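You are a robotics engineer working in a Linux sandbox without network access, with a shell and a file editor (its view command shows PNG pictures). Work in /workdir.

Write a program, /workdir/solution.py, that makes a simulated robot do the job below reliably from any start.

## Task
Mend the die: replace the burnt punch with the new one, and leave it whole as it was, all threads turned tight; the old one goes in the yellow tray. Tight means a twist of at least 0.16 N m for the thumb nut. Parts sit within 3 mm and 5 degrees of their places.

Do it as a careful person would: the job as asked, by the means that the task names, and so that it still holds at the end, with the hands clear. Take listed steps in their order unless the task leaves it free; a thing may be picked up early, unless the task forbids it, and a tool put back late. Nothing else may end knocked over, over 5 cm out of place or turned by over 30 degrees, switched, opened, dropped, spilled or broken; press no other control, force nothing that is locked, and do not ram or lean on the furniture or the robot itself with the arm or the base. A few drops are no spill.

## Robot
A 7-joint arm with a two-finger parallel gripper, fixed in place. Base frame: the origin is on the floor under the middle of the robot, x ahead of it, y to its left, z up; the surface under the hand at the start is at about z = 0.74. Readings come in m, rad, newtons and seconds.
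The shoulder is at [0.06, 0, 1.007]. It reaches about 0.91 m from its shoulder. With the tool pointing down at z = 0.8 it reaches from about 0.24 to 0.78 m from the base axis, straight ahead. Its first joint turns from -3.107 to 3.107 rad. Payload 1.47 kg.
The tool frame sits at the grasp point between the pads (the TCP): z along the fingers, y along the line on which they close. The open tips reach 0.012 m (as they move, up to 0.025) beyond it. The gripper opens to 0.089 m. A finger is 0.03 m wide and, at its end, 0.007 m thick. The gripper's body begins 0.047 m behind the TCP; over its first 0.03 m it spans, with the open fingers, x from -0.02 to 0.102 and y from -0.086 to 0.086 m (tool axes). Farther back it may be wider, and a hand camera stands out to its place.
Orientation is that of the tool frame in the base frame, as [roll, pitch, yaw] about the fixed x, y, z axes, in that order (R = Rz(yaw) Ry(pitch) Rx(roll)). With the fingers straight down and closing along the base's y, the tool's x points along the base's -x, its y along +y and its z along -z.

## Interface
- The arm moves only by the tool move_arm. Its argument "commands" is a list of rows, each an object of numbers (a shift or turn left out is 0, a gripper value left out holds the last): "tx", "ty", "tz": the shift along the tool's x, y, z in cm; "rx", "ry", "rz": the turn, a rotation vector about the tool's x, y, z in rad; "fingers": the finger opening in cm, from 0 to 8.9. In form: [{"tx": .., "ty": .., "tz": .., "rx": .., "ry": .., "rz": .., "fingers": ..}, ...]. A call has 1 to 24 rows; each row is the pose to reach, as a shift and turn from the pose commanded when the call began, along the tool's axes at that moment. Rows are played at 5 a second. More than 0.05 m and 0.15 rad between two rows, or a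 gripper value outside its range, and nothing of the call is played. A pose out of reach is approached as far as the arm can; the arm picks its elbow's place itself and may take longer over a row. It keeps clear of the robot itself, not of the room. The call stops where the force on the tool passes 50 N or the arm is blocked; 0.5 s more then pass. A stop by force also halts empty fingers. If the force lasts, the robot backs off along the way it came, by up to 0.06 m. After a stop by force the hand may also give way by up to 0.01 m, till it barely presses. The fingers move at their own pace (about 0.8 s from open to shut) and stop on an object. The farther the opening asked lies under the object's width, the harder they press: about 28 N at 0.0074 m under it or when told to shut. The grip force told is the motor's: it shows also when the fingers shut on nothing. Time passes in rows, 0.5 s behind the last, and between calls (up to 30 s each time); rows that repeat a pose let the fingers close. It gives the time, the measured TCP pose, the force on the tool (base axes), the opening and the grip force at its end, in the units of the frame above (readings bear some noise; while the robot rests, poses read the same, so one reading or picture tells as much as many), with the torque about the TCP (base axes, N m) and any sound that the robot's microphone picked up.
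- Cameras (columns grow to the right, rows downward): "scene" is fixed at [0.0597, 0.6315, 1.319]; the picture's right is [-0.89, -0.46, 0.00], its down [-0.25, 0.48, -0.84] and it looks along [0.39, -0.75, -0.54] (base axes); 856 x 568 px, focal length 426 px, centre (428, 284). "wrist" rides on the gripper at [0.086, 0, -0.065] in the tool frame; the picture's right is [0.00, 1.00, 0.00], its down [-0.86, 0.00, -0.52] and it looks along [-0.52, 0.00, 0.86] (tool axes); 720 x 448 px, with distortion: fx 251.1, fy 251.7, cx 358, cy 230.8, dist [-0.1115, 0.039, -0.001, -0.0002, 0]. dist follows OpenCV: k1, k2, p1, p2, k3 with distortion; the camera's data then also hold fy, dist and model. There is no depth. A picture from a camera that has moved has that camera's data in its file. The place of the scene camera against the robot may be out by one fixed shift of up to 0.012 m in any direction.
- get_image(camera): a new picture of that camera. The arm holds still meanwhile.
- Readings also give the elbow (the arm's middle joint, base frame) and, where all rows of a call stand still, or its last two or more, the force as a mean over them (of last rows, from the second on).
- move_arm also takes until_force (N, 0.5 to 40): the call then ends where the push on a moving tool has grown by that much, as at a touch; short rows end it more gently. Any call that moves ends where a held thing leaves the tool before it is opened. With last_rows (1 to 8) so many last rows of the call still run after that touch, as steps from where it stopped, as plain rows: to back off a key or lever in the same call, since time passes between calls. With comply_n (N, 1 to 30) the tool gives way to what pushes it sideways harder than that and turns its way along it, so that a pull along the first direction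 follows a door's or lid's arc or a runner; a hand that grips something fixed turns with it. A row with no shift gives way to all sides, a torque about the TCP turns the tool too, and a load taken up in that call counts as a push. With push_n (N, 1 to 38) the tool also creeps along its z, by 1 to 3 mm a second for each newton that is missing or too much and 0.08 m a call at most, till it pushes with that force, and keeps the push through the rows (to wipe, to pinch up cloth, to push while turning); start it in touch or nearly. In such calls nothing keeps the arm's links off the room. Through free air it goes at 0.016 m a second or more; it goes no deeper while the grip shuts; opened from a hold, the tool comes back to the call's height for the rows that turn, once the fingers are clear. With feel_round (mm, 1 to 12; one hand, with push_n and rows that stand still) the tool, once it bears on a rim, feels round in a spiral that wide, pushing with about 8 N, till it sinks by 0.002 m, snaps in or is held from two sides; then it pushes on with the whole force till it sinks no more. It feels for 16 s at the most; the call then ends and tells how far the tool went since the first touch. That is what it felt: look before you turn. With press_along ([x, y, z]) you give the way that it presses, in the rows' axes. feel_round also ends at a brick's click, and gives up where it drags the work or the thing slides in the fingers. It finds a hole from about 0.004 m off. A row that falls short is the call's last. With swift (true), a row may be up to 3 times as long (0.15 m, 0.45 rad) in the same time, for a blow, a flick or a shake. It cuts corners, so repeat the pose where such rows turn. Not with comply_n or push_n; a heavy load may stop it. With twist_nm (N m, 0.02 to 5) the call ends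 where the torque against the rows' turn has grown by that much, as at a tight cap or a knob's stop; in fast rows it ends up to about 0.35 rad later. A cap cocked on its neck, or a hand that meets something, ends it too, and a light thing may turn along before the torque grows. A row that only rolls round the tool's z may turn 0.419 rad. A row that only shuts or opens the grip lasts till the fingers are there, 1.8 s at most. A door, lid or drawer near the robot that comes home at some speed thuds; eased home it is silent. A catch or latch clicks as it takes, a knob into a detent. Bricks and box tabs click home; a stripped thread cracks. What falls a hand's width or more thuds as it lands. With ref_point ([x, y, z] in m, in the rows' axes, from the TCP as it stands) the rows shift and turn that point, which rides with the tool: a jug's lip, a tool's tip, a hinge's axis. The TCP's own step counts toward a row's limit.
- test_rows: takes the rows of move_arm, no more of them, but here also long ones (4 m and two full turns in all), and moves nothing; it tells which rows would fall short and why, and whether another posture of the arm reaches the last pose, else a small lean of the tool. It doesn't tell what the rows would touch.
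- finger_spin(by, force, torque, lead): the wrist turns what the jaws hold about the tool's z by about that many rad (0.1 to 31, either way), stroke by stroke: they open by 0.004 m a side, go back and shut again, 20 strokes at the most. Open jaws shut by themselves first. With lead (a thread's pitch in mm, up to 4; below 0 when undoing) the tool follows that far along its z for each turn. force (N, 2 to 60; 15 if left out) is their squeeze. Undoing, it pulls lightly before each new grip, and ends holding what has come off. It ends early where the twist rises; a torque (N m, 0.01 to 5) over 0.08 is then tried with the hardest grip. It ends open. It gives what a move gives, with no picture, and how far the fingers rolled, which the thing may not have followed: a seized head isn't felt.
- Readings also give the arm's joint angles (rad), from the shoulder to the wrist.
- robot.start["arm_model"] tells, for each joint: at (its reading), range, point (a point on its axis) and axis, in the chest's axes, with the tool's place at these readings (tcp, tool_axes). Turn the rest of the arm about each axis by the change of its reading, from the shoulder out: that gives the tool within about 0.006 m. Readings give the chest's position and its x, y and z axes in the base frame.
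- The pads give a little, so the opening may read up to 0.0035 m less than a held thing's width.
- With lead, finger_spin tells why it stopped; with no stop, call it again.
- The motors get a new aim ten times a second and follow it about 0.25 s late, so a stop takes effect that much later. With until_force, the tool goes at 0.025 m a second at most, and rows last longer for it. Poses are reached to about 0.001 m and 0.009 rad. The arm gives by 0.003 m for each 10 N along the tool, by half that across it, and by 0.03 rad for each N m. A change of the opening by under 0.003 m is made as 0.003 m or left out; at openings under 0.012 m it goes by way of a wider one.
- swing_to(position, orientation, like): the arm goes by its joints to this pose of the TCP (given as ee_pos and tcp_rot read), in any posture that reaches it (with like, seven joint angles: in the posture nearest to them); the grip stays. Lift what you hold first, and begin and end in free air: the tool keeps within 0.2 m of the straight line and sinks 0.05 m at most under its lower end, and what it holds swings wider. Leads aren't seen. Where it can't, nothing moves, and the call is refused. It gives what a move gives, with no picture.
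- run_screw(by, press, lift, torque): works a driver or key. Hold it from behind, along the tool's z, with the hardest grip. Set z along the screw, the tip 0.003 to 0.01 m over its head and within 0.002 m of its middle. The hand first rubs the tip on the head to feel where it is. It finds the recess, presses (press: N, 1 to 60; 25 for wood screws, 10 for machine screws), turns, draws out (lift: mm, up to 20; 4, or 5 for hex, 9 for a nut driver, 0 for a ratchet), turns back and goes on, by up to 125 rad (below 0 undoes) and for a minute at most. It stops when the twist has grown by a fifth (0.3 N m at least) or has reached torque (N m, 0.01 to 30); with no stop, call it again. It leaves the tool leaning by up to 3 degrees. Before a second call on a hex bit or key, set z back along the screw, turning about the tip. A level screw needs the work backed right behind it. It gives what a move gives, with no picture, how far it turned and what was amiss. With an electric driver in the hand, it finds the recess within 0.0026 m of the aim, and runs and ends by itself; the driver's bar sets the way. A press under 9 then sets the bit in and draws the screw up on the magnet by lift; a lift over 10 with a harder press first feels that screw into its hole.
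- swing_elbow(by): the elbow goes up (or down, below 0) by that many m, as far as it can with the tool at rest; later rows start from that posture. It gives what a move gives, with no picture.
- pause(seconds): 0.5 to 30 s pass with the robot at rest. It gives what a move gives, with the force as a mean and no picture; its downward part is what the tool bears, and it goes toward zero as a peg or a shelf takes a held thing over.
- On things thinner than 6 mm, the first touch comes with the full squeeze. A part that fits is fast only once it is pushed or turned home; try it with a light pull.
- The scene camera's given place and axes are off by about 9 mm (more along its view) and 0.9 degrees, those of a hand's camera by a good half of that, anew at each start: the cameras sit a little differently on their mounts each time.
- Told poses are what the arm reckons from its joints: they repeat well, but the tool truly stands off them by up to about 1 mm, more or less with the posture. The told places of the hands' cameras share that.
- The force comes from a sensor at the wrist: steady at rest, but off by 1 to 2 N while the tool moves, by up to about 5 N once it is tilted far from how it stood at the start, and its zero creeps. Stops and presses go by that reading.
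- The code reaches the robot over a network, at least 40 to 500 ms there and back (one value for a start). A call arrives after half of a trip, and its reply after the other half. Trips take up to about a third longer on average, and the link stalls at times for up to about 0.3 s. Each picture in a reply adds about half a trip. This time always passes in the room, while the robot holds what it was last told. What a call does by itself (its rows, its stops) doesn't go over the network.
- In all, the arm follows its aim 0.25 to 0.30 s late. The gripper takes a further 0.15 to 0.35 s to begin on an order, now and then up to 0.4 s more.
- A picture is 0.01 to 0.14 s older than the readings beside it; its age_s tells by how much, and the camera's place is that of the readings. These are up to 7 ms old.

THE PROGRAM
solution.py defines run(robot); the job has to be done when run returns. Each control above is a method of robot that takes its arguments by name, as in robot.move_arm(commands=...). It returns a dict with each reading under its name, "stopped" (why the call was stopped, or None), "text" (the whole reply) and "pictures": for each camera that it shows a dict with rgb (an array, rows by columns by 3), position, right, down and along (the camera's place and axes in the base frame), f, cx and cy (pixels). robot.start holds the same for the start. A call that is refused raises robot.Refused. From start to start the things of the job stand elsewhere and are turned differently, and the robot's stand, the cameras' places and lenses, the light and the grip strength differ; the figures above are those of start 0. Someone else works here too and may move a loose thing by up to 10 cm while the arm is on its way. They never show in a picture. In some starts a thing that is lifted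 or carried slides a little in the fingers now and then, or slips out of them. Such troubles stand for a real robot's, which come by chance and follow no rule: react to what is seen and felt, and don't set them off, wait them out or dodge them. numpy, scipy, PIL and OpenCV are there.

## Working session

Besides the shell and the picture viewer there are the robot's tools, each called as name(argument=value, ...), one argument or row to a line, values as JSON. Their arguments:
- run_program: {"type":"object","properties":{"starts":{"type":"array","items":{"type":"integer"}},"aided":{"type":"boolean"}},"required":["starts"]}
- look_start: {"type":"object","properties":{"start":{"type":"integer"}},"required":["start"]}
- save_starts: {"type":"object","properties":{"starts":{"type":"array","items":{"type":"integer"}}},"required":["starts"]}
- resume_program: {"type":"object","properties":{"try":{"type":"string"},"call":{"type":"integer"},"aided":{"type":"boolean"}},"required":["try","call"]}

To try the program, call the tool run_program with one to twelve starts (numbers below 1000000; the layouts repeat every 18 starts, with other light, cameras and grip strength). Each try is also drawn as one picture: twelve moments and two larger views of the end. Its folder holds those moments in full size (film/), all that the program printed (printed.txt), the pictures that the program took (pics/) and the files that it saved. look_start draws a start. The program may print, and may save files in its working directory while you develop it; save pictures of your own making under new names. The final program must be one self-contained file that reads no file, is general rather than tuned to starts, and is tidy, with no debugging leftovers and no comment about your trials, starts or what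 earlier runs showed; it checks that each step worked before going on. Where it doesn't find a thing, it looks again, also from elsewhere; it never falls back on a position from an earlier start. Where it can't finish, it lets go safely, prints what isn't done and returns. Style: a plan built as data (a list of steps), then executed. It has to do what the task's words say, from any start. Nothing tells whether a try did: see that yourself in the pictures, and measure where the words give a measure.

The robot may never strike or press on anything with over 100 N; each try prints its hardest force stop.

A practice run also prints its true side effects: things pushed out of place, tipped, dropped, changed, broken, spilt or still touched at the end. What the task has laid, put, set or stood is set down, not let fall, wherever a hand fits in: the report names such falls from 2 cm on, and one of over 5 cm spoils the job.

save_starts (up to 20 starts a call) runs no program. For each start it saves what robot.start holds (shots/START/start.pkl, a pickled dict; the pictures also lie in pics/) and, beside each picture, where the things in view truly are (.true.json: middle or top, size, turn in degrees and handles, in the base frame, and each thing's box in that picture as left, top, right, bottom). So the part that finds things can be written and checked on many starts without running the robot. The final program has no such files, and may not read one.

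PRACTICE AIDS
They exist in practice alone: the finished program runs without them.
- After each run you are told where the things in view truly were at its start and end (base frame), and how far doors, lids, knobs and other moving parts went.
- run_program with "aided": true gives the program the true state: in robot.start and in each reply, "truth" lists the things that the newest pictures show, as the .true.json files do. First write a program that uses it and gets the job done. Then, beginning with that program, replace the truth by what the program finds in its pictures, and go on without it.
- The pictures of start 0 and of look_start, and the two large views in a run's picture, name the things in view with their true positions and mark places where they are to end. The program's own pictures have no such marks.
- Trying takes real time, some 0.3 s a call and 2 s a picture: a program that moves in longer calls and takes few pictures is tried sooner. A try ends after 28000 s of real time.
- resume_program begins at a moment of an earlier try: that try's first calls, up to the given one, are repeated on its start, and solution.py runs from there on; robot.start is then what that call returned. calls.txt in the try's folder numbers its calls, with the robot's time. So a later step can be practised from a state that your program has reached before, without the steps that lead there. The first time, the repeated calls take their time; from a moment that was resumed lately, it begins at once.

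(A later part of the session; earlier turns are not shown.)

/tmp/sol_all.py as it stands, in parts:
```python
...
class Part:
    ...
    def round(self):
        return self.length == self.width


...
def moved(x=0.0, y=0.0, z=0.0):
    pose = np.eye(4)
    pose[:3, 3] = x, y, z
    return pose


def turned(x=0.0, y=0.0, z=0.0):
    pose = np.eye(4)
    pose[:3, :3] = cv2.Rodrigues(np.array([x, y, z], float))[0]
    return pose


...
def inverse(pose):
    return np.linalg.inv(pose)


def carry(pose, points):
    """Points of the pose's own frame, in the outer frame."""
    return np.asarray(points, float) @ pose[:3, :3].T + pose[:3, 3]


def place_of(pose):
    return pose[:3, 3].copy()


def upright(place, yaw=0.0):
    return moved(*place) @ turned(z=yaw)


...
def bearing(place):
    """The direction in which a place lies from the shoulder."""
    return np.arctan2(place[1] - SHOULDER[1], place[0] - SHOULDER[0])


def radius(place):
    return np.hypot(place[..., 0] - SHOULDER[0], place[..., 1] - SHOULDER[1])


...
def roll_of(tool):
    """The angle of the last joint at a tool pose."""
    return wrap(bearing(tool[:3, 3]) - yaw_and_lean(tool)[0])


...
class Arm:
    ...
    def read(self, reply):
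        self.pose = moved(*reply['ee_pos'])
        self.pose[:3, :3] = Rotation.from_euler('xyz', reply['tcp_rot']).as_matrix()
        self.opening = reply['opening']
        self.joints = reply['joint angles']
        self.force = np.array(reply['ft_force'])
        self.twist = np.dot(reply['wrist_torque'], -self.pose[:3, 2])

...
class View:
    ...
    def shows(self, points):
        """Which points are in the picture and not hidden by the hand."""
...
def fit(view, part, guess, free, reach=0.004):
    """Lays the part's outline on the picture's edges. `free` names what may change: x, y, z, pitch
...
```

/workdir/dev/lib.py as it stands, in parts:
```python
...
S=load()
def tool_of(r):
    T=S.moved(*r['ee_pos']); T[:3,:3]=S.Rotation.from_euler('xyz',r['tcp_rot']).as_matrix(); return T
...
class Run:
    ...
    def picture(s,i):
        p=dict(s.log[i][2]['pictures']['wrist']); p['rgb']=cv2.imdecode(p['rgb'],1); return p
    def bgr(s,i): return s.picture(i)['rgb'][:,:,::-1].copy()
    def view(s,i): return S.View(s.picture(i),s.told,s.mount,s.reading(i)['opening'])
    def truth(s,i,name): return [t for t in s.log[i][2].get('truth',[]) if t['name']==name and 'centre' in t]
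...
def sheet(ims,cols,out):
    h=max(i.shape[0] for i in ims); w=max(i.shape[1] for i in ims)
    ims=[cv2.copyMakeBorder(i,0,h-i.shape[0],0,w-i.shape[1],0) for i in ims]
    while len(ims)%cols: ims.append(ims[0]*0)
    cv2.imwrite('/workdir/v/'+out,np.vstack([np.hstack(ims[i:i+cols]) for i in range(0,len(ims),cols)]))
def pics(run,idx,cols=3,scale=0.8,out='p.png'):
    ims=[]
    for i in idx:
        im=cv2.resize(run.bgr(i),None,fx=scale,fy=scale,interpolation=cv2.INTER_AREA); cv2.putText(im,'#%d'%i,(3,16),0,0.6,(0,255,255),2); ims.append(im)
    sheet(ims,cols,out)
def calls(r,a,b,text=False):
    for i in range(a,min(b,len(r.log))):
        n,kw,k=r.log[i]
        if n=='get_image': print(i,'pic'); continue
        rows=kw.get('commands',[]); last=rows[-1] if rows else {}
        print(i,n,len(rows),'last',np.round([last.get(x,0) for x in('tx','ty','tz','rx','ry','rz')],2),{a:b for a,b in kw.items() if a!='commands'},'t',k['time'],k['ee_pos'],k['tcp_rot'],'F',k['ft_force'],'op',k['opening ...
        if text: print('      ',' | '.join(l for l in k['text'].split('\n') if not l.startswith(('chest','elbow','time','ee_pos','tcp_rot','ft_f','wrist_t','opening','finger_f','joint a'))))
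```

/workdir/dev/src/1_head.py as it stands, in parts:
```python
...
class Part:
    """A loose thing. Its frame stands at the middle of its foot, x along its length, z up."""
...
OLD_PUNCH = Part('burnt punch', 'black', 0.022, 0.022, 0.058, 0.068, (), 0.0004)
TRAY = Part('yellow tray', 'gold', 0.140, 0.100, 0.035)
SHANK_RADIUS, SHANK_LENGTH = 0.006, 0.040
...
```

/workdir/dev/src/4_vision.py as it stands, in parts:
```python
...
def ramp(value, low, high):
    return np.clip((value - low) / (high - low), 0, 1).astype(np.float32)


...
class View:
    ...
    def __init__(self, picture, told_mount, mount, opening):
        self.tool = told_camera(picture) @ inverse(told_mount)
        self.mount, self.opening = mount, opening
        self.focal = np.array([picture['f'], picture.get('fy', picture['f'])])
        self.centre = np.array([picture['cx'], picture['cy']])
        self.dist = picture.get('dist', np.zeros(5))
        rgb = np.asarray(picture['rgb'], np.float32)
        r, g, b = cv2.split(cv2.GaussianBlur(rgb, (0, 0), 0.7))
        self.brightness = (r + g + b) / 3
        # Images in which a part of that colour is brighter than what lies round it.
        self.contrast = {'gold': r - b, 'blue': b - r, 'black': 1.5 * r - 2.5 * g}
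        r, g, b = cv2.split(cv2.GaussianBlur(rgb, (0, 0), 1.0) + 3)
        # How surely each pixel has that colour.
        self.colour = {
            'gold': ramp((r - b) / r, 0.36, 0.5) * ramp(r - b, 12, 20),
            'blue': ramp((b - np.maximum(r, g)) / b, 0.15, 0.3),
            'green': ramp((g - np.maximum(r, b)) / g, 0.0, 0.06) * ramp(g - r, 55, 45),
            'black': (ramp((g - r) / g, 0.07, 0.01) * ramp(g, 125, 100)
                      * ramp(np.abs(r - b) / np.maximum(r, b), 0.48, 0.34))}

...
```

View /workdir/v/p.png

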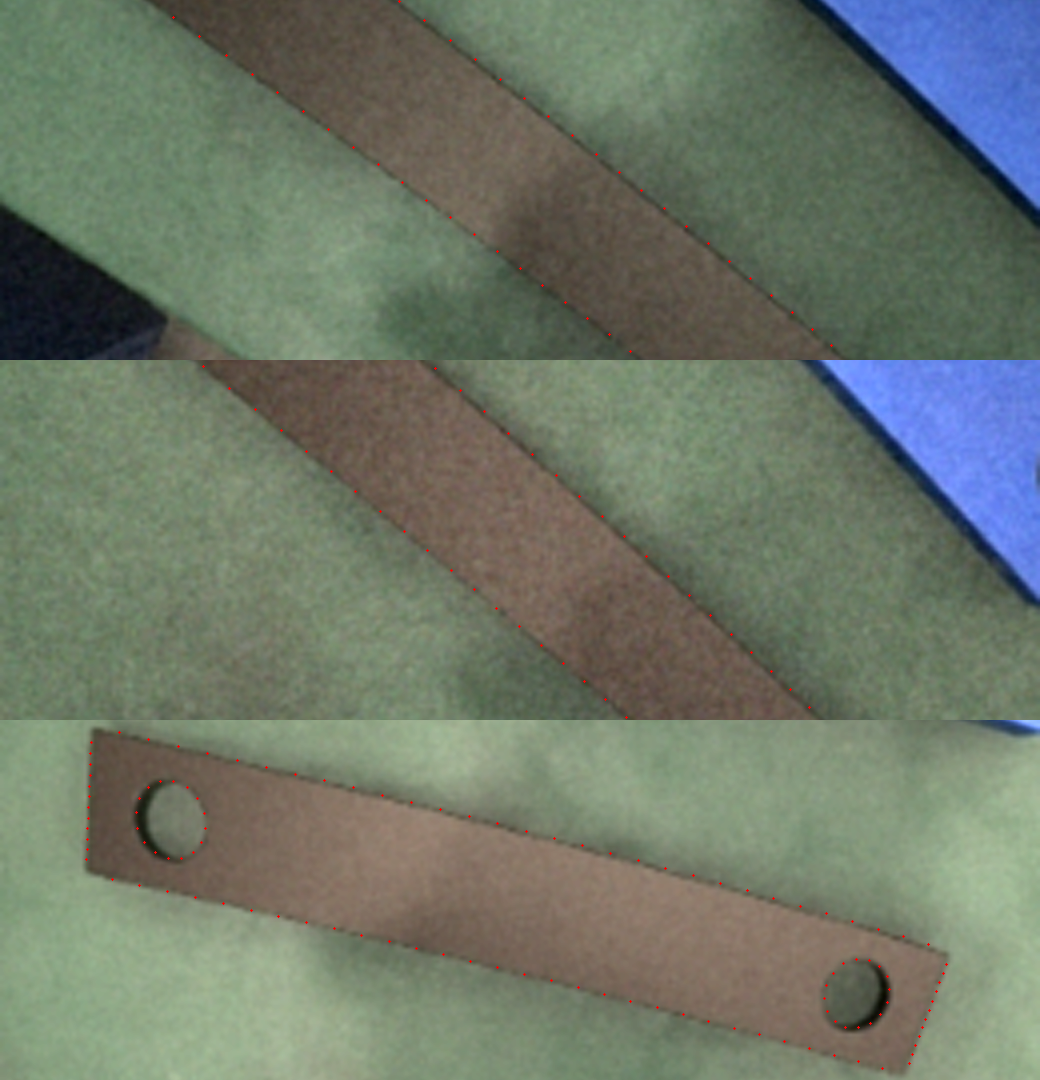

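```bash
cd /workdir/dev; cat > t3.py <<'E'
from lib import *
cases=[]
for name in ('016_start12','016_start17','016_start6','016_start1','016_start5','016_start15'):
    r=Run(name)
    for i in r.pics:
        t=[x for x in r.truth(i,'black backing bar') if x['centre'][2]<0.746]
        if not t: continue
        v=r.view(i); g=S.upright(np.array(t[0]['centre'])-[0,0,0.005],np.radians(t[0]['yaw']))
        if v.shows(S.carry(g,[(-.09,0,.01),(.09,0,.01)])).all() and S.place_of(v.camera)[2]>0.82: cases.append((r,i,v,g))
print(len(cases))
rng=np.random.default_rng(0)
for label,f in (('old',lambda r,g,b:1.5*r-2.5*g),('r-g x2',lambda r,g,b:2*(r-g)),('2r-2.4g',lambda r,g,b:2*r-2.4*g),('2r-2.7g',lambda r,g,b:2*r-2.7*g),('log',lambda r,g,b:150*np.log((r+5)/(g+5))),('log2',lambda r,g,b:150*np.log((r+5)/(g+5))-30*np.log(g+5)),('log3',lambda r,g,b:150*np.log((r+5)/(g+5))-15*np.log(g+5))):
  for blur in (0.7,1.2):
    res=[]
    for r,i,v,g in cases:
        v.contrast['black']=f(*cv2.split(cv2.GaussianBlur(r.picture(i)['rgb'].astype(np.float32),(0,0),blur)))
        p,met=S.fit(v,S.BAR,g@S.moved(0.002,-0.002),'x y yaw'); o=S.inverse(g)@p
        _,m2=S.fit(v,S.BAR,g@S.moved(0.0,0.045)@S.turned(z=0.2),'x y yaw')
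        res.append((met,np.hypot(*o[:2,3])*1000,m2))
    res=np.array(res); print(label,blur,'met',np.round(np.percentile(res[:,0],[0,10,50]),2),'err',np.round(np.percentile(res[:,1],[50,90,100]),2),'false',np.round(np.percentile(res[:,2],[50,100]),2))
E
python t3.py
```

```text
33
old 0.7 met [0.36 0.44 0.52] err [0.56 3.84 5.39] false [0.11 0.32]
old 1.2 met [0.35 0.44 0.52] err [0.57 4.12 7.01] false [0.1  0.42]
r-g x2 0.7 met [0.48 0.61 0.82] err [0.55 1.09 2.16] false [0.09 0.12]
r-g x2 1.2 met [0.44 0.55 0.77] err [0.54 1.49 2.47] false [0.09 0.12]
2r-2.4g 0.7 met [0.37 0.47 0.54] err [0.55 1.74 4.9 ] false [0.08 0.16]
2r-2.4g 1.2 met [0.36 0.46 0.53] err [0.53 1.85 5.  ] false [0.08 0.13]
2r-2.7g 0.7 met [0.38 0.45 0.54] err [0.56 3.3  5.21] false [0.11 0.19]
2r-2.7g 1.2 met [0.36 0.45 0.53] err [0.57 3.89 6.88] false [0.09 0.28]
log 0.7 met [0.53 0.58 0.71] err [1.48 3.07 3.93] false [0.11 0.19]
log 1.2 met [0.48 0.59 0.72] err [1.64 3.34 4.3 ] false [0.09 0.14]
log2 0.7 met [0.4  0.43 0.56] err [1.26 4.25 5.17] false [0.11 0.19]
log2 1.2 met [0.37 0.41 0.53] err [1.53 4.59 6.14] false [0.09 0.32]
log3 0.7 met [0.43 0.46 0.63] err [1.27 3.71 4.35] false [0.11 0.2 ]
log3 1.2 met [0.42 0.45 0.6 ] err [1.5  3.71 5.26] false [0.09 0.16]
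```

```bash
cd /workdir/dev; python - <<'E'
import re
p='src/4_vision.py'; s=open(p).read()
s=s.replace("""self.contrast = {'gold': r - b, 'blue': b - r, 'black': 1.5 * r - 2.5 * g}""","""self.contrast = {'gold': np.minimum(r - b, 3 * b), 'yellow': r - b, 'blue': b - r, 'black': 2 * (r - g)}""")
s=s.replace("""        self.colour = {
            'gold': ramp((r - b) / r, 0.36, 0.5) * ramp(r - b, 12, 20),
""","""        yellow = ramp((r - b) / r, 0.36, 0.5) * ramp(r - b, 12, 20)
        self.colour = {
            'yellow': yellow,
            'gold': yellow * ramp((r - b) / r, 0.92, 0.85),
""")
open(p,'w').write(s)
p='src/1_head.py'; s=open(p).read()
s=s.replace("Part('yellow tray', 'gold'","Part('yellow tray', 'yellow'")
open(p,'w').write(s)
E
cat > t4.py <<'E'
from lib import *
ims=[]
for name in ('016_start6','016_start12','016_start17'):
    r=Run(name); row=[]
    for key in ('grip taken new punch','grip die new punch','grip lifted burnt','grip on stud','grip down thumb'):
        m=re.findall(r'#(\d+)\]    '+key,r.txt); i=int(m[0])-1
        im=r.bgr(i)[170:400,280:440]; im=cv2.resize(im,None,fx=2,fy=2,interpolation=cv2.INTER_CUBIC); cv2.putText(im,'%s %d'%(name[4:],i),(3,14),0,0.5,(0,255,255)); ims.append(im)
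sheet(ims,5,'p.png')
E
python t4.py
```

```text
(no output)
```

View /workdir/v/p.png

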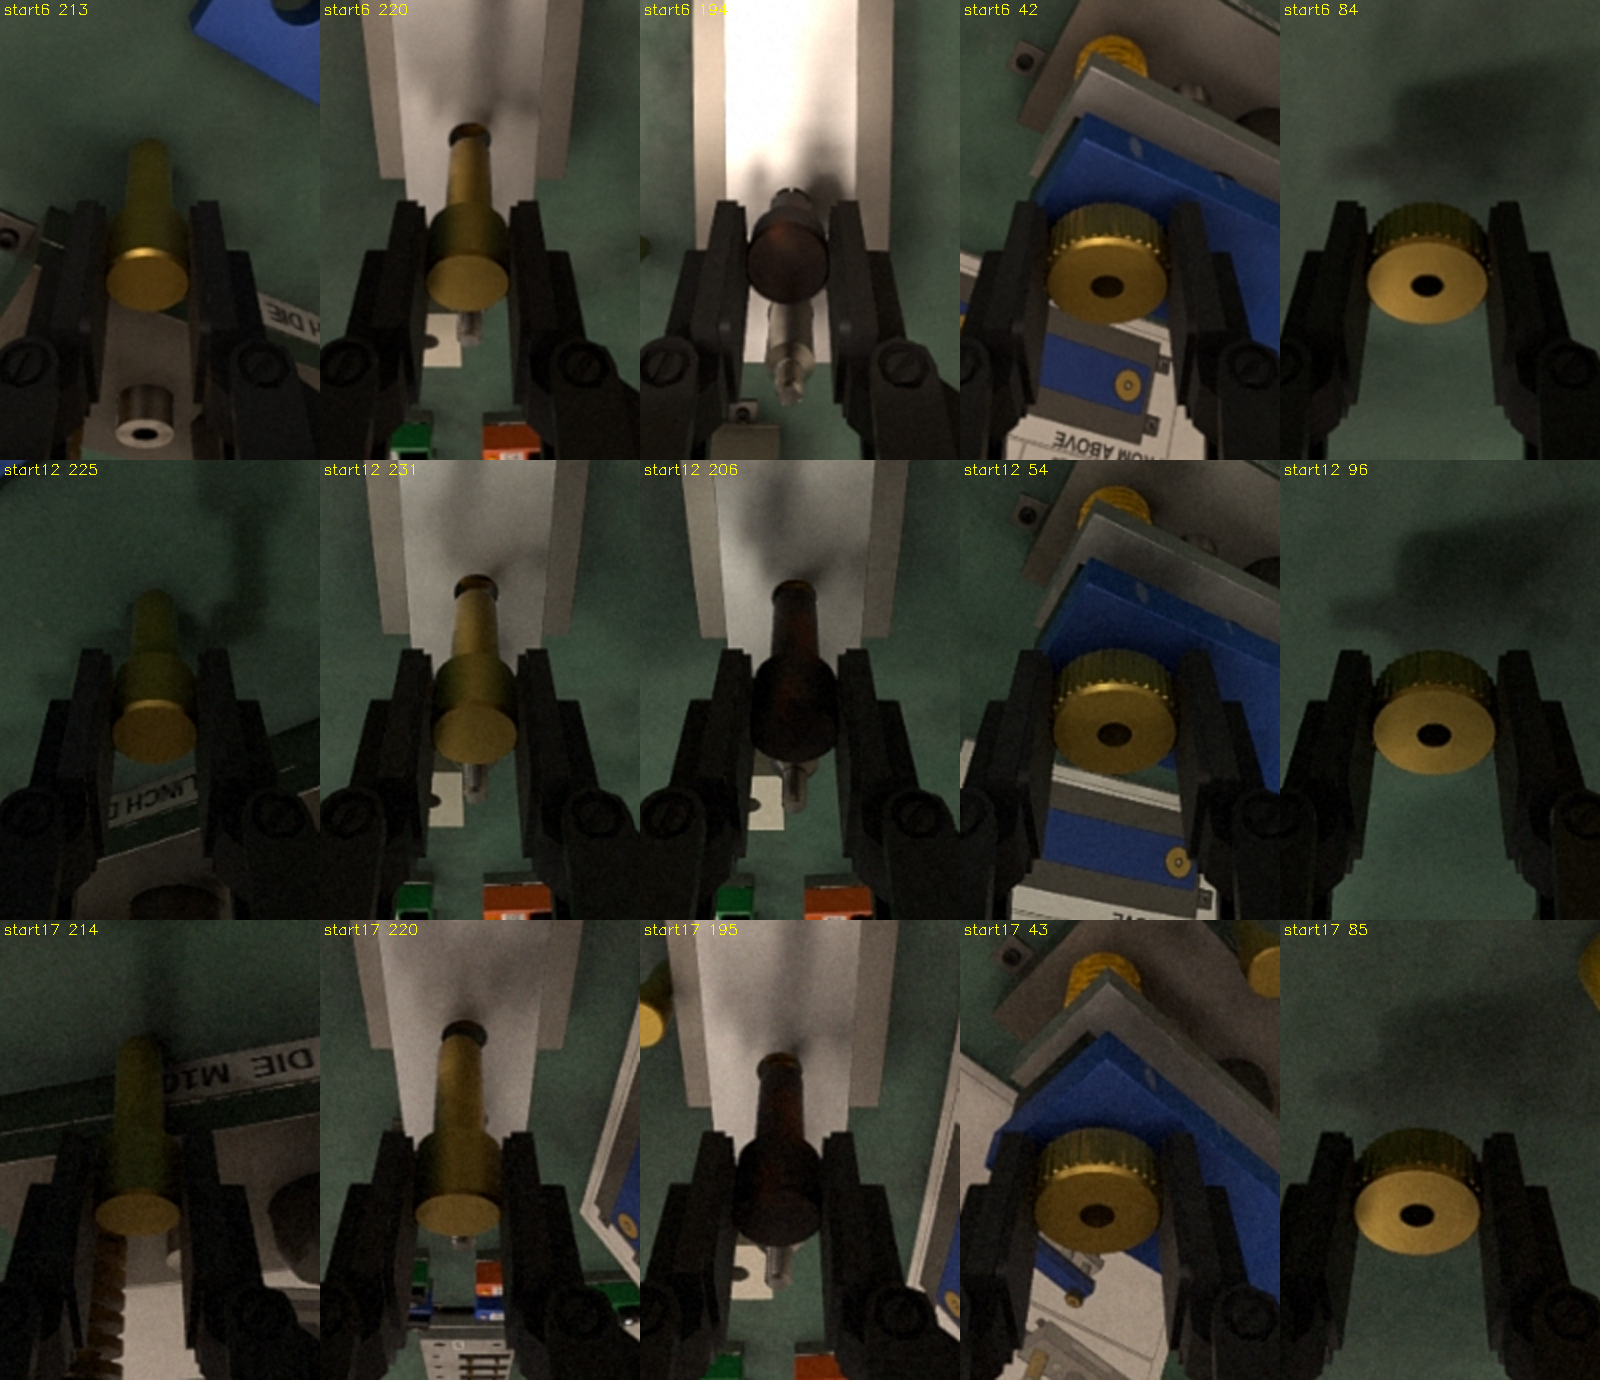

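```bash
cd /workdir/dev; cat > t4.py <<'E'
from lib import *
r=Run('016_start5'); print(r.pics[-4:]); calls(r,len(r.log)-6,len(r.log),True)
pics(r,r.pics[-3:],3,0.9)
r=Run('016_start1'); calls(r,len(r.log)-5,len(r.log),True)
E
python t4.py; ls ../runs/016_start5 ../runs/016_start5/film
```

```text
[207, 210, 214, 216]
211 move_arm 3 last [ 0.03  0.01  0.01 -0.    0.   -0.  ] {} t 462.1 [0.5426, -0.5889, 0.8518] [-3.14, -0.249, -0.789] F [0.4, 0.1, -0.2] op 0.0422 [-1.127, 1.093, 0.532, 0.86, -0.508, 1.038, 0.082] 
       joints allow a turn about the tool's z of: [3.142, -3.142]
212 move_arm 11 last [-0.99  0.    3.9   0.    0.   -0.  ] {'until_force': 5} t 465.1 [0.543, -0.5896, 0.8114] [-3.14, -0.251, -0.789] F [0.7, 0.0, -0.2] op 0.0422 [-1.145, 1.15, 0.559, 0.883, -0.565, 0.974, 0.106] 
       joints allow a turn about the tool's z of: [3.142, -3.316]
213 move_arm 2 last [0. 0. 0. 0. 0. 0.] {} t 467.2 [0.5431, -0.5895, 0.8115] [-3.14, -0.251, -0.789] F [0.5, 0.1, -0.2] op 0.0221 [-1.145, 1.15, 0.557, 0.885, -0.565, 0.974, 0.106] 
       mean force: [0.39, 0.08, -0.21] | joints allow a turn about the tool's z of: [3.142, -3.316]
214 pic
215 move_arm 6 last [ 0.74 -0.   -2.91 -0.    0.   -0.  ] {} t 469.8 [0.5431, -0.5893, 0.8417] [-3.14, -0.251, -0.789] F [0.3, 0.1, -0.4] op 0.0 [-1.141, 1.112, 0.562, 0.866, -0.545, 1.026, 0.096] stopped in row 6: the held thing left the tool; the commande
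       joints allow a turn about the tool's z of: [3.142, -3.316] | stopped in row 6: the held thing left the tool; the commanded pose is now the measured one
216 pic
233 pic
234 move_arm 6 last [ 0. -0. -3. -0. -0. -0.] {} t 561.9 [0.47, 0.0395, 0.7966] [-3.14, 0.0, 1.567] F [0.0, 0.2, -4.9] op 0.0319 [-0.559, 0.154, 0.642, 2.452, -0.169, 0.574, -1.346] 
       joints allow a turn about the tool's z of: [4.538, -2.269]
235 pic
236 move_arm 7 last [  0.    -0.01 -14.5   -0.     0.     0.  ] {} t 565.0 [0.4701, 0.0401, 0.9401] [-3.142, 0.0, 1.567] F [0.0, -0.1, 0.0] op 0.0 [-0.55, -0.197, 0.62, 2.292, 0.134, 1.014, -1.578] stopped in row 6: the held thing left the tool; the commande
       joints allow a turn about the tool's z of: [5.236, -1.571] | heard: thud | stopped in row 6: the held thing left the tool; the commanded pose is now the measured one
237 pic
../runs/016_start5:
calls.txt
film
film.png
log.pkl
notes.txt
pics
printed.txt
solution.py

../runs/016_start5/film:
00_0s.png
01_28s.png
02_49s.png
03_80s.png
04_111s.png
05_139s.png
06_166s.png
07_215s.png
08_271s.png
09_338s.png
10_396s.png
11_470s.png
```

View /workdir/v/p.png

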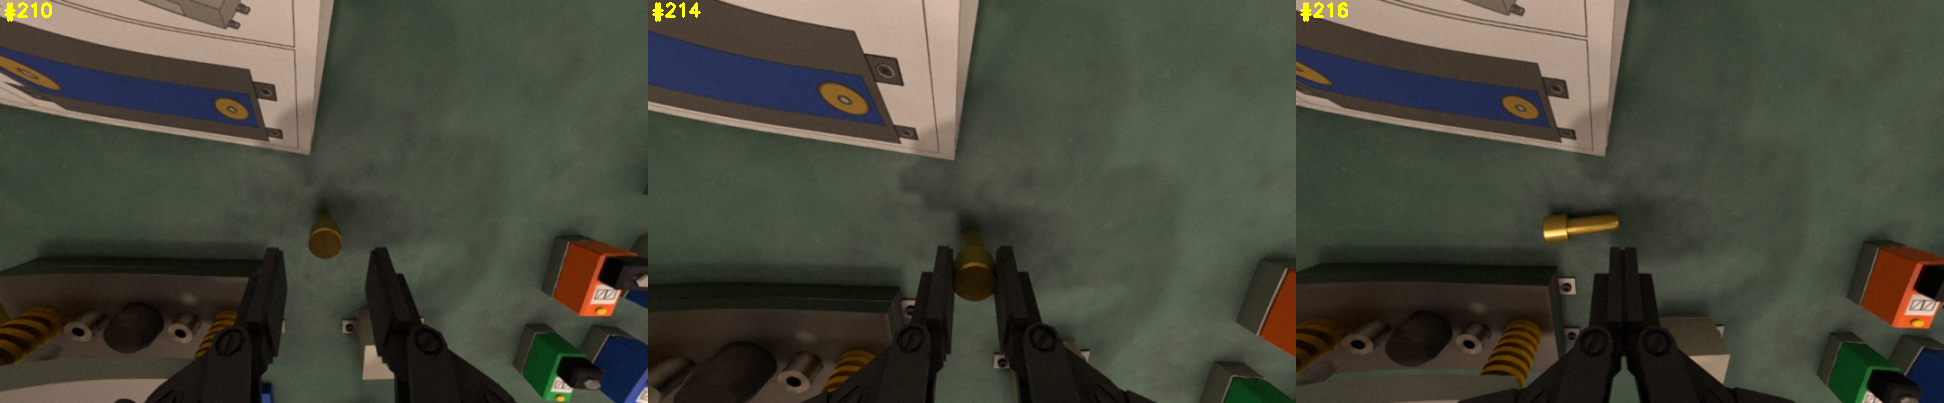

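```bash
cd /workdir/dev; cat > t5.py <<'E'
from lib import *
for name in ('016_start0','016_start17'):
    r=Run(name); last=None
    marks={int(a):b for a,b in re.findall(r'#(\d+)\] == (.*)',r.txt)}
    for i,(n,kw,k) in enumerate(r.log):
        if i in marks: print('   ==',marks[i])
        if 'joint angles' not in k: continue
        j=np.array(k['joint angles'])
        if last is None or abs(j[2]-last[2])>0.3:
            T=tool_of(k); print(i,n,np.round(j,2),'r %.2f z %.2f bear %.2f roll %.2f'%(S.radius(T[:3,3]),T[2,3],S.bearing(T[:3,3]),S.roll_of(T)),np.round(k['elbow'],2)); last=j
for j in r.log[0][2]['arm_model']['joints'] if 'joints' in r.log[0][2]['arm_model'] else [r.log[0][2]['arm_model']]: print(j)
E
python t5.py
```

```text
0 start [-0.92 -0.18 -0.01  1.87 -0.    1.44  2.21] r 0.43 z 1.09 bear -0.94 roll 2.21 [ 0.06 -0.    1.3 ]
   == find the die
   == feel its height
   == calibrate the camera
   == find the new punch
   == find the tray
   == take off the first thumb nut
49 move_arm [-1.08  0.48  0.59  1.66 -0.29  1.1  -2.46] r 0.58 z 0.91 bear -0.60 roll -2.65 [ 0.17 -0.14  1.25]
52 move_arm [-0.41  0.42 -0.22  1.67  0.1   1.07  2.59] r 0.58 z 0.91 bear -0.59 roll 2.65 [ 0.21 -0.08  1.25]
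54 move_arm [-1.08  0.47  0.58  1.66 -0.28  1.1  -2.47] r 0.58 z 0.91 bear -0.60 roll -2.65 [ 0.17 -0.14  1.25]
57 move_arm [-0.4   0.41 -0.22  1.67  0.1   1.06  2.59] r 0.58 z 0.91 bear -0.59 roll 2.65 [ 0.21 -0.08  1.25]
59 move_arm [-1.07  0.47  0.57  1.66 -0.28  1.1  -2.47] r 0.58 z 0.91 bear -0.60 roll -2.65 [ 0.17 -0.14  1.25]
62 move_arm [-0.4   0.41 -0.24  1.67  0.11  1.07  2.59] r 0.58 z 0.91 bear -0.59 roll 2.66 [ 0.21 -0.08  1.25]
64 move_arm [-1.06  0.47  0.56  1.66 -0.27  1.1  -2.47] r 0.58 z 0.91 bear -0.60 roll -2.65 [ 0.17 -0.14  1.25]
67 move_arm [-0.36  0.42 -0.28  1.66  0.13  1.07  2.57] r 0.58 z 0.91 bear -0.60 roll 2.65 [ 0.21 -0.07  1.25]
69 move_arm [-1.06  0.46  0.56  1.66 -0.27  1.1  -2.48] r 0.58 z 0.91 bear -0.60 roll -2.65 [ 0.17 -0.14  1.25]
72 move_arm [-0.36  0.42 -0.28  1.66  0.13  1.08  2.57] r 0.58 z 0.91 bear -0.60 roll 2.65 [ 0.21 -0.07  1.26]
74 move_arm [-1.03  0.46  0.52  1.65 -0.25  1.1  -2.49] r 0.58 z 0.92 bear -0.60 roll -2.65 [ 0.17 -0.13  1.25]
77 move_arm [-0.35  0.42 -0.3   1.66  0.13  1.08  2.57] r 0.58 z 0.92 bear -0.60 roll 2.66 [ 0.21 -0.07  1.25]
79 move_arm [-1.01  0.45  0.5   1.65 -0.24  1.1  -2.5 ] r 0.58 z 0.92 bear -0.60 roll -2.65 [ 0.17 -0.13  1.25]
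82 move_arm [-0.33  0.42 -0.32  1.66  0.14  1.08  2.56] r 0.58 z 0.92 bear -0.60 roll 2.65 [ 0.21 -0.07  1.25]
84 move_arm [-1.    0.44  0.49  1.66 -0.23  1.1  -2.5 ] r 0.58 z 0.92 bear -0.59 roll -2.65 [ 0.17 -0.13  1.25]
   == take off the second thumb nut
99 move_arm [-0.41  0.61  0.14  1.27 -0.08  1.27  2.7 ] r 0.63 z 0.94 bear -0.32 roll 2.65 [ 0.26 -0.08  1.22]
104 move_arm [-0.96  0.89  1.06  1.3  -0.76  1.37 -2.27] r 0.63 z 0.91 bear -0.32 roll -2.66 [ 0.24 -0.17  1.17]
107 move_arm [-0.42  0.63  0.14  1.34 -0.09  1.19  2.7 ] r 0.64 z 0.91 bear -0.32 roll 2.66 [ 0.26 -0.08  1.21]
109 move_arm [-0.96  0.89  1.05  1.3  -0.76  1.36 -2.26] r 0.64 z 0.91 bear -0.32 roll -2.65 [ 0.24 -0.17  1.17]
112 move_arm [-0.42  0.62  0.13  1.33 -0.08  1.19  2.7 ] r 0.64 z 0.91 bear -0.32 roll 2.65 [ 0.26 -0.08  1.21]
114 move_arm [-0.95  0.88  1.03  1.3  -0.74  1.36 -2.28] r 0.63 z 0.91 bear -0.32 roll -2.65 [ 0.24 -0.17  1.17]
117 move_arm [-0.39  0.62  0.11  1.34 -0.07  1.18  2.7 ] r 0.64 z 0.91 bear -0.32 roll 2.66 [ 0.26 -0.08  1.22]
119 move_arm [-0.94  0.86  1.    1.3  -0.72  1.35 -2.29] r 0.64 z 0.91 bear -0.32 roll -2.65 [ 0.24 -0.17  1.18]
122 move_arm [-0.37  0.62  0.08  1.33 -0.04  1.19  2.68] r 0.64 z 0.91 bear -0.32 roll 2.66 [ 0.26 -0.07  1.21]
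124 move_arm [-0.93  0.85  0.99  1.3  -0.7   1.35 -2.29] r 0.64 z 0.91 bear -0.32 roll -2.65 [ 0.24 -0.17  1.18]
127 move_arm [-0.37  0.62  0.07  1.33 -0.04  1.19  2.68] r 0.64 z 0.91 bear -0.32 roll 2.65 [ 0.26 -0.07  1.22]
129 move_arm [-0.92  0.84  0.97  1.3  -0.68  1.34 -2.3 ] r 0.64 z 0.92 bear -0.32 roll -2.65 [ 0.24 -0.16  1.18]
132 move_arm [-0.35  0.62  0.04  1.33 -0.02  1.2   2.67] r 0.64 z 0.92 bear -0.32 roll 2.65 [ 0.26 -0.07  1.22]
134 move_arm [-0.92  0.84  0.96  1.3  -0.68  1.35 -2.3 ] r 0.64 z 0.92 bear -0.32 roll -2.65 [ 0.24 -0.16  1.18]
137 move_arm [-0.36  0.62  0.06  1.32 -0.04  1.2   2.68] r 0.64 z 0.92 bear -0.32 roll 2.66 [ 0.26 -0.07  1.22]
139 move_arm [-0.91  0.82  0.94  1.3  -0.65  1.33 -2.31] r 0.64 z 0.92 bear -0.32 roll -2.65 [ 0.24 -0.16  1.18]
   == take off the top plate
   == take off the backing bar
181 move_arm [-2.31  0.49  2.17  2.37 -0.45  1.1  -0.66] r 0.38 z 0.94 bear -0.24 roll -1.03 [ 0.02 -0.11  1.28]
182 move_arm [-1.52  0.14  1.25  2.56 -0.24  0.55 -0.85] r 0.38 z 0.80 bear -0.24 roll -1.03 [ 0.11 -0.05  1.3 ]
   == find the burnt punch
189 move_arm [-2.49 -0.44  1.87  1.87  0.46  1.17 -0.32] r 0.51 z 0.95 bear -0.45 roll 0.00 [0.2  0.04 1.27]
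   == put the burnt punch in the tray
   == put the new punch in
210 move_arm [-2.82 -1.18  1.37  1.76  1.15  1.69 -0.72] r 0.52 z 0.95 bear -0.79 roll 0.00 [0.33 0.04 1.13]
0 start [-1.68 -0.8   0.96  2.07  0.63  1.6   2.26] r 0.38 z 1.06 bear -0.29 roll 2.85 [0.12 0.18 1.23]
   == find the die
2 move_arm [-0.83  0.28  1.37  1.67 -0.28  1.42  0.21] r 0.50 z 1.06 bear 0.38 roll 0.00 [ 0.16 -0.03  1.29]
   == feel its height
   == calibrate the camera
13 move_arm [-0.42  0.28  1.    1.88 -0.26  1.12  0.7 ] r 0.51 z 0.95 bear 0.49 roll 0.51 [ 0.18 -0.    1.28]
19 move_arm [ 0.06  0.6   0.68  1.2  -0.36  1.45  2.28] r 0.62 z 1.01 bear 0.50 roll 2.09 [0.26 0.05 1.23]
   == find the new punch
23 move_arm [-0.74  0.44  1.2   1.62 -0.42  1.37 -0.12] r 0.54 z 1.02 bear 0.23 roll -0.41 [ 0.2  -0.06  1.26]
26 move_arm [-1.51  0.25  1.94  2.18 -0.26  1.07  0.21] r 0.44 z 0.95 bear 0.37 roll 0.00 [ 0.11 -0.05  1.3 ]
   == find the tray
28 move_arm [-0.96  0.5   1.41  1.59 -0.49  1.48 -1.09] r 0.52 z 1.05 bear 0.14 roll -1.43 [ 0.19 -0.09  1.26]
30 move_arm [ 0.03  0.59  0.82  1.15 -0.42  1.56  1.39] r 0.60 z 1.05 bear 0.53 roll 1.17 [0.25 0.04 1.23]
   == take off the first thumb nut
36 move_arm [-1.22  0.45  2.03  1.99 -0.41  1.38  0.35] r 0.43 z 1.04 bear 0.59 roll 0.00 [ 0.14 -0.08  1.28]
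44 move_arm [-2.44 -0.43  2.62  1.7   0.24  1.08 -2.81] r 0.57 z 0.91 bear 0.27 roll -2.65 [0.2  0.09 1.25]
47 move_arm [-1.9  -0.92  1.75  1.65  0.93  1.38  2.1 ] r 0.57 z 0.91 bear 0.27 roll 2.65 [0.19 0.21 1.18]
49 move_arm [-2.44 -0.43  2.62  1.7   0.24  1.08 -2.81] r 0.57 z 0.91 bear 0.27 roll -2.65 [0.2  0.09 1.25]
52 move_arm [-1.9  -0.93  1.74  1.64  0.93  1.38  2.1 ] r 0.57 z 0.91 bear 0.27 roll 2.65 [0.19 0.21 1.18]
54 move_arm [-2.43 -0.43  2.62  1.7   0.24  1.08 -2.81] r 0.57 z 0.91 bear 0.27 roll -2.65 [0.2  0.09 1.25]
57 move_arm [-1.91 -0.93  1.74  1.64  0.93  1.4   2.1 ] r 0.57 z 0.91 bear 0.27 roll 2.65 [0.19 0.21 1.17]
59 move_arm [-2.43 -0.43  2.62  1.7   0.24  1.08 -2.81] r 0.57 z 0.91 bear 0.27 roll -2.66 [0.2  0.09 1.26]
62 move_arm [-1.91 -0.92  1.76  1.63  0.92  1.39  2.11] r 0.57 z 0.91 bear 0.27 roll 2.66 [0.19 0.21 1.18]
64 move_arm [-2.42 -0.43  2.61  1.7   0.24  1.08 -2.81] r 0.57 z 0.91 bear 0.27 roll -2.65 [0.2  0.09 1.25]
67 move_arm [-1.9  -0.94  1.73  1.64  0.95  1.4   2.09] r 0.57 z 0.91 bear 0.27 roll 2.66 [0.19 0.21 1.17]
69 move_arm [-2.41 -0.43  2.6   1.69  0.25  1.09 -2.81] r 0.57 z 0.92 bear 0.27 roll -2.65 [0.2  0.09 1.25]
72 move_arm [-1.9  -0.94  1.73  1.63  0.94  1.41  2.09] r 0.57 z 0.92 bear 0.27 roll 2.65 [0.19 0.21 1.17]
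74 move_arm [-2.41 -0.43  2.59  1.69  0.25  1.09 -2.81] r 0.57 z 0.92 bear 0.27 roll -2.65 [0.2  0.09 1.25]
77 move_arm [-1.91 -0.94  1.72  1.63  0.94  1.42  2.1 ] r 0.57 z 0.92 bear 0.27 roll 2.65 [0.19 0.21 1.17]
79 move_arm [-2.4  -0.43  2.58  1.69  0.25  1.09 -2.82] r 0.57 z 0.92 bear 0.27 roll -2.65 [0.2  0.09 1.25]
   == take off the second thumb nut
93 move_arm [-1.97 -0.64  2.25  1.42  0.5   1.32  1.9 ] r 0.60 z 0.96 bear 0.54 roll 2.19 [0.18 0.17 1.22]
99 move_arm [-2.28 -0.69  2.67  1.3   0.31  1.22 -2.82] r 0.64 z 0.91 bear 0.54 roll -2.65 [0.22 0.15 1.2 ]
102 move_arm [-1.91 -1.06  1.85  1.25  0.99  1.5   2.2 ] r 0.64 z 0.91 bear 0.54 roll 2.66 [0.2  0.23 1.14]
104 move_arm [-2.28 -0.69  2.66  1.29  0.31  1.23 -2.82] r 0.64 z 0.91 bear 0.54 roll -2.65 [0.22 0.15 1.2 ]
107 move_arm [-1.91 -1.05  1.85  1.24  0.99  1.5   2.2 ] r 0.64 z 0.91 bear 0.54 roll 2.65 [0.19 0.23 1.14]
109 move_arm [-2.28 -0.69  2.66  1.3   0.32  1.23 -2.82] r 0.64 z 0.91 bear 0.54 roll -2.65 [0.22 0.15 1.2 ]
112 move_arm [-1.92 -1.04  1.86  1.24  0.98  1.5   2.2 ] r 0.64 z 0.91 bear 0.54 roll 2.65 [0.19 0.23 1.14]
114 move_arm [-2.27 -0.69  2.64  1.29  0.33  1.24 -2.83] r 0.64 z 0.91 bear 0.54 roll -2.65 [0.22 0.15 1.2 ]
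117 move_arm [-1.91 -1.06  1.84  1.24  1.    1.51  2.2 ] r 0.64 z 0.91 bear 0.54 roll 2.65 [0.2  0.23 1.14]
119 move_arm [-2.26 -0.7   2.63  1.29  0.34  1.25 -2.83] r 0.64 z 0.92 bear 0.54 roll -2.65 [0.22 0.15 1.2 ]
122 move_arm [-1.92 -1.06  1.83  1.23  1.01  1.52  2.2 ] r 0.64 z 0.91 bear 0.54 roll 2.66 [0.2  0.23 1.14]
124 move_arm [-2.26 -0.69  2.62  1.29  0.34  1.24 -2.83] r 0.64 z 0.92 bear 0.54 roll -2.65 [0.22 0.16 1.2 ]
127 move_arm [-1.91 -1.06  1.83  1.24  1.    1.52  2.19] r 0.64 z 0.92 bear 0.54 roll 2.65 [0.2  0.23 1.14]
129 move_arm [-2.25 -0.7   2.61  1.28  0.35  1.25 -2.83] r 0.64 z 0.92 bear 0.54 roll -2.65 [0.22 0.16 1.2 ]
132 move_arm [-1.91 -1.06  1.82  1.23  1.    1.52  2.19] r 0.64 z 0.92 bear 0.54 roll 2.65 [0.2  0.23 1.14]
134 move_arm [-2.25 -0.7   2.6   1.28  0.35  1.25 -2.84] r 0.64 z 0.92 bear 0.54 roll -2.66 [0.22 0.16 1.2 ]
138 move_arm [-1.36 -0.19  2.26  1.96  0.17  1.06 -0.74] r 0.50 z 0.94 bear 0.96 roll -0.61 [0.08 0.1  1.29]
   == take off the top plate
   == take off the backing bar
   == find the burnt punch
   == put the burnt punch in the tray
   == put the new punch in
207 move_arm [-0.91  0.44  1.46  2.04 -0.67  1.03 -1.68] r 0.51 z 0.94 bear 0.37 roll -2.17 [ 0.18 -0.07  1.27]
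212 move_arm [-0.62  0.65  1.1   2.1  -1.04  0.82 -1.76] r 0.52 z 0.81 bear 0.37 roll -2.51 [ 0.25 -0.08  1.23]
217 move_arm [-0.93  0.47  1.55  1.94 -0.69  1.14 -2.02] r 0.52 z 0.98 bear 0.37 roll -2.51 [ 0.18 -0.08  1.27]
218 move_arm [-0.2   0.63  0.92  1.34 -0.64  1.53 -0.86] r 0.58 z 0.98 bear 0.34 roll -1.23 [0.26 0.   1.22]
   == put the backing bar back
228 move_arm [-0.24 -0.79  0.6   2.26  0.41  1.58 -0.46] r 0.30 z 1.07 bear 0.67 roll 0.00 [-0.11  0.07  1.24]
233 move_arm [ 0.57  0.76  0.22  0.73 -0.16  1.62  2.29] r 0.66 z 1.05 bear 0.66 roll 2.24 [0.25 0.14 1.18]
{'at': [-1.68354, -0.8046, 0.95888, 2.07031, 0.63006, 1.60361, 2.25933], 'range': [[-3.05433, 3.05433], [-2.02458, 2.05949], [-3.05433, 3.05433], [-0.05236, 3.15905], [-3.05433, 3.05433], [-1.65806, 3.10669], [-3.05433, 3.05433]], 'point': [[0.06, 0.0, 0.0], [0.06, 0.0, 0.0], [0.0838, 0.2098, 0.2032], [0.1241, 0.1842, 0.2249], [0.3759, -0.0494, 0.2981], [0.3759, -0.0494, 0.2981], [0.4241, -0.1079, 0.201]], 'axis': [[0.0, 0.0, 1.0], [0.9937, -0.1125, 0.0], [0.0811, 0.716, 0.6934], [0.6346, 0.4994, -0.5899], [0.6358, -0.7712, 0.0312], [0.7716, 0.6361, -0.0011], [-0.0019, 0.0005, -1.0]], 'slides': [False, False, False, False, False, False, False], 'tcp': [0.4238, -0.1079, 0.0512], 'tool_axes': [[-1.0, -0.001, 0.0019], [-0.001, 1.0, 0.0005], [-0.0019, 0.0005, -1.0]]}
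```

```bash
cd /workdir/dev; sed -n '/screw the first/,$p' ../runs/016_start6/notes.txt | cut -c1-150; cat ../runs/016_start6/printed.txt | tail -5; cat > t5.py <<'E'
from lib import *
r=Run('016_start6')
for a in re.findall(r'#(\d+)\] ran down',r.txt):
    a=int(a)
    for i in range(a-8,a+8):
        n,kw,k=r.log[i]
        if n!='move_arm': continue
        print(i,len(kw['commands']),np.round(kw['commands'][-1]['rz'],2),k['wrist_torque'],k['ft_force'],k['opening'],k['joint angles'][6],k['ee_pos'][2],(k['stopped'] or '')[:90])
E
python t5.py
```

```text
[ 521 #264] == screw the first thumb nut tight
[ 525 #267]    confirm thumb nut [ 0.6084 -0.1704  0.7404] met 0.86
[ 525 #267]    confirm thumb nut [ 0.6084 -0.1704  0.7404] met 0.86
[ 525 #267] take thumb nut cost 0.00 roll -0.04 lean [-0.  0.  0.]
[ 529 #270]    confirm thumb nut [ 0.6084 -0.1701  0.7404] met 0.91
[ 534 #274]    grip taken thumb nut [-4.7  0.1 -3.4] -0.3 met 1.00 op 0.0316
[ 537 #276]    grip lifted thumb nut [-4.9  0.1 -3.6] -0.2 met 1.00 op 0.0316
[ 543 #280]    grip die thumb nut [-4.4  0.1 -3.2] -0.2 met 1.00 op 0.0316
[ 546 #281]    stud at 7.2 [-0.  -0.1  7.2]
[ 618 #311] ran down 35.4 rad, rise 0.0 twist -0.22012956817430948
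[ 626 #315]    twist 0.42
[ 628 #317] == screw the second thumb nut tight
[ 632 #319]    confirm thumb nut [ 0.5518 -0.1135  0.7404] met 0.81
[ 632 #319]    confirm thumb nut [ 0.5518 -0.1135  0.7404] met 0.81
[ 632 #319] take thumb nut cost 0.00 roll 0.04 lean [-0.  0.  0.]
[ 635 #322]    confirm thumb nut [ 0.5518 -0.1134  0.7404] met 0.88
[ 641 #326]    grip taken thumb nut [-4.4  0.1 -3.8] -0.0 met 1.00 op 0.0319
[ 644 #328]    grip lifted thumb nut [-4.4  0.1 -3.8] -0.1 met 1.00 op 0.0319
[ 650 #332]    grip die thumb nut [-4.5  0.2 -3.9] -0.0 met 1.00 op 0.0319
[ 652 #333]    stud at 7.4 [0.1 0.2 7.4]
[ 727 #363] ran down 35.9 rad, rise 0.0 twist -0.029878389593138613
[ 734 #367]    twist 0.20
[ 736 #368]    twist 0.25
[ 737 #369]    twist 0.31
[ 740 #371] == withdraw
[ 742 #373] real time 772
The die is mended.
303 2 0.0 [0.02, 0.01, 0.01] [0.1, -0.1, -0.2] 0.04 2.592 0.9105 
304 13 -5.3 [0.09, 0.0, 0.0] [-0.1, -0.4, 0.2] 0.04 -2.419 0.9105 
305 2 0.0 [0.0, 0.05, 0.02] [-0.3, -0.1, 0.1] 0.0319 -2.417 0.9104 
306 13 5.3 [0.01, 0.03, 0.04] [-0.2, -0.2, -0.2] 0.0319 2.587 0.9097 
307 2 0.0 [0.04, 0.03, 0.01] [0.1, -0.3, -0.3] 0.04 2.588 0.9097 
308 13 -5.3 [0.08, 0.0, 0.01] [0.1, -0.5, 0.8] 0.0403 -2.409 0.9103 
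309 2 0.0 [0.05, 0.1, 0.01] [-1.5, -0.3, 0.1] 0.0316 -2.409 0.9095 
310 13 5.3 [0.01, -0.05, -0.22] [-0.5, 0.1, -0.3] 0.0307 0.452 0.9088 stopped in row 9: the torque grew by the amount asked; the commanded pose is now the measu
311 2 0.0 [0.02, 0.0, 0.01] [0.0, -0.1, -0.2] 0.0403 0.445 0.9087 
312 11 -0.98 [0.0, 0.04, 0.01] [0.2, 0.0, 0.1] 0.0403 -0.48 0.9095 
313 2 0.0 [-0.01, -0.01, 0.03] [0.0, -1.0, 0.2] 0.0313 -0.48 0.9096 
314 4 0.12 [0.04, 0.05, 0.43] [-0.3, -0.9, 0.3] 0.0316 -0.382 0.9096 
315 2 0.0 [0.07, 0.03, 0.01] [0.2, -0.5, 0.1] 0.0459 -0.365 0.9096 
316 4 -0.0 [0.06, 0.03, 0.01] [0.2, -0.4, -0.2] 0.0459 -0.375 0.9442 
317 13 -0.06 [0.08, 0.06, 0.0] [0.4, -0.5, -0.3] 0.0701 -0.112 0.9509 
355 2 0.0 [0.07, 0.03, 0.01] [0.2, -0.4, 0.0] 0.0403 2.635 0.911 
356 13 -5.3 [0.06, 0.04, 0.0] [0.3, -0.5, 0.1] 0.0403 -2.449 0.9109 
357 2 0.0 [0.02, 0.06, 0.01] [0.1, -0.6, 0.3] 0.0313 -2.447 0.9108 
358 13 5.3 [0.08, 0.02, 0.04] [0.1, -0.7, 0.0] 0.0313 2.632 0.9096 
359 2 0.0 [0.06, 0.03, 0.01] [0.2, -0.4, -0.1] 0.0403 2.634 0.9096 
360 13 -5.3 [0.05, 0.01, 0.01] [0.0, -0.4, 0.7] 0.0403 -2.449 0.9091 
361 2 0.0 [0.03, 0.05, 0.01] [-1.5, -1.1, 0.5] 0.0316 -2.447 0.9097 
362 13 5.3 [0.05, 0.05, -0.03] [0.2, -0.6, -0.2] 0.0307 0.44 0.9092 stopped in row 9: the torque grew by the amount asked; the commanded pose is now the measu
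363 2 0.0 [0.06, 0.04, 0.01] [0.3, -0.4, -0.2] 0.0403 0.44 0.9092 
364 11 -0.94 [0.04, 0.03, 0.0] [0.1, -0.3, -0.2] 0.0403 -0.468 0.909 
365 2 0.0 [0.08, 0.02, 0.04] [0.5, -0.2, 0.2] 0.0316 -0.466 0.9094 
366 4 0.12 [0.09, 0.01, 0.2] [0.2, -1.0, -0.1] 0.0316 -0.36 0.9093 
367 4 0.12 [0.04, 0.03, 0.25] [0.4, -0.5, -0.1] 0.0316 -0.244 0.9093 
368 4 0.12 [0.04, 0.08, 0.31] [0.4, -0.9, 0.1] 0.0316 -0.134 0.9093 
369 2 0.0 [0.05, 0.08, 0.01] [0.5, -0.3, 0.1] 0.0459 -0.126 0.9093 
370 4 0.0 [0.08, 0.01, 0.0] [0.0, -0.5, -0.3] 0.0459 -0.14 0.9444 
```

```bash
cd /workdir/dev; grep -H "grip.*new punch" ../runs/016*/notes.txt | cut -c17-130; grep -H "grip.*backing" ../runs/016_start{1,6,12}/notes.txt | cut -c17-130; ls ../runs/016_start6/film | head -20
```

```text
t1/notes.txt:[ 509 #213]    grip taken new punch [-5.5  0.2 -5.6] 0.2 met 1.00 op 0.0221
t1/notes.txt:[ 513 #215]    grip lifted new punch [-5.9  0.2 -5.6] 0.6 met 1.00 op 0.0221
t1/notes.txt:[ 525 #220]    grip die new punch [-5.6  0.1 -5.7] 0.1 met 0.96 op 0.0216
t12/notes.txt:[ 512 #226]    grip taken new punch [-5.3  0.3 -4.8] -1.0 met 1.00 op 0.0216
t12/notes.txt:[ 515 #228]    grip lifted new punch [-5.8  0.3 -4.7] -0.4 met 1.00 op 0.0216
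t12/notes.txt:[ 524 #232]    grip die new punch [-6.6  0.3 -5.3] -0.3 met 1.00 op 0.0216
t17/notes.txt:[ 415 #215]    grip taken new punch [-8.8  0.  -4.7] -0.6 met 0.89 op 0.0219
t17/notes.txt:[ 417 #217]    grip lifted new punch [-6.2  0.1 -4. ] -1.7 met 1.00 op 0.0219
t17/notes.txt:[ 424 #221]    grip die new punch [-8.7 -0.1 -4.4] 0.2 met 1.00 op 0.0219
t5/notes.txt:[ 467 #215]    grip taken new punch [-8.6 -0.4 -6.2] 3.1 met 0.94 op 0.0221
t6/notes.txt:[ 425 #214]    grip taken new punch [-5.8 -0.1 -4.9] -0.2 met 1.00 op 0.022
t6/notes.txt:[ 428 #216]    grip lifted new punch [-6.5 -0.  -5.2] 0.2 met 1.00 op 0.022
t6/notes.txt:[ 440 #221]    grip die new punch [-5.8 -0.1 -5.2] -0.6 met 1.00 op 0.022
t1/notes.txt:[ 425 #172]    grip taken backing bar [-0.7  0.4 -1.3] -0.2 met 0.67 op 0.0319
t1/notes.txt:[ 428 #174]    grip lifted backing bar [-0.3  0.4 -1.4] -0.2 met 0.67 op 0.0319
t1/notes.txt:[ 436 #178]    grip down backing bar [-1.1  0.3 -0.7] -0.3 met 0.66 op 0.0319
t1/notes.txt:[ 559 #234]    grip taken backing bar [-0.2  0.3 -0.2] -0.2 met 0.67 op 0.0319
t1/notes.txt:[ 562 #236]    grip lifted backing bar [-0.1  0.3 -0.4] -0.2 met 0.69 op 0.0319
t6/notes.txt:[ 354 #172]    grip taken backing bar [-0.1 -0.  -0.6] -0.2 met 0.69 op 0.0319
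t6/notes.txt:[ 356 #174]    grip lifted backing bar [-0.1 -0.  -0.5] 0.1 met 0.66 op 0.0319
t6/notes.txt:[ 362 #178]    grip down backing bar [-0.1 -0.1 -0.2] -0.1 met 0.72 op 0.0319
t6/notes.txt:[ 468 #235]    grip taken backing bar [-0.4 -0.2  0. ] -0.1 met 0.67 op 0.0319
t6/notes.txt:[ 470 #237]    grip lifted backing bar [-0.5 -0.3 -0.1] -0.3 met 0.70 op 0.0319
t6/notes.txt:[ 476 #241]    grip die backing bar [-0.4 -0.2 -0.4] 0.2 met 0.64 op 0.0319
t12/notes.txt:[ 429 #184]    grip taken backing bar [0.4 0.3 0.3] -0.1 met 0.71 op 0.0321
t12/notes.txt:[ 432 #186]    grip lifted backing bar [0.5 0.3 0.2] -0.0 met 0.69 op 0.0321
t12/notes.txt:[ 440 #190]    grip down backing bar [0.4 0.3 0.5] -0.6 met 0.72 op 0.0321
00_0s.png
01_29s.png
02_79s.png
03_105s.png
04_131s.png
05_165s.png
06_236s.png
07_298s.png
08_371s.png
09_462s.png
10_637s.png
11_742s.png
```

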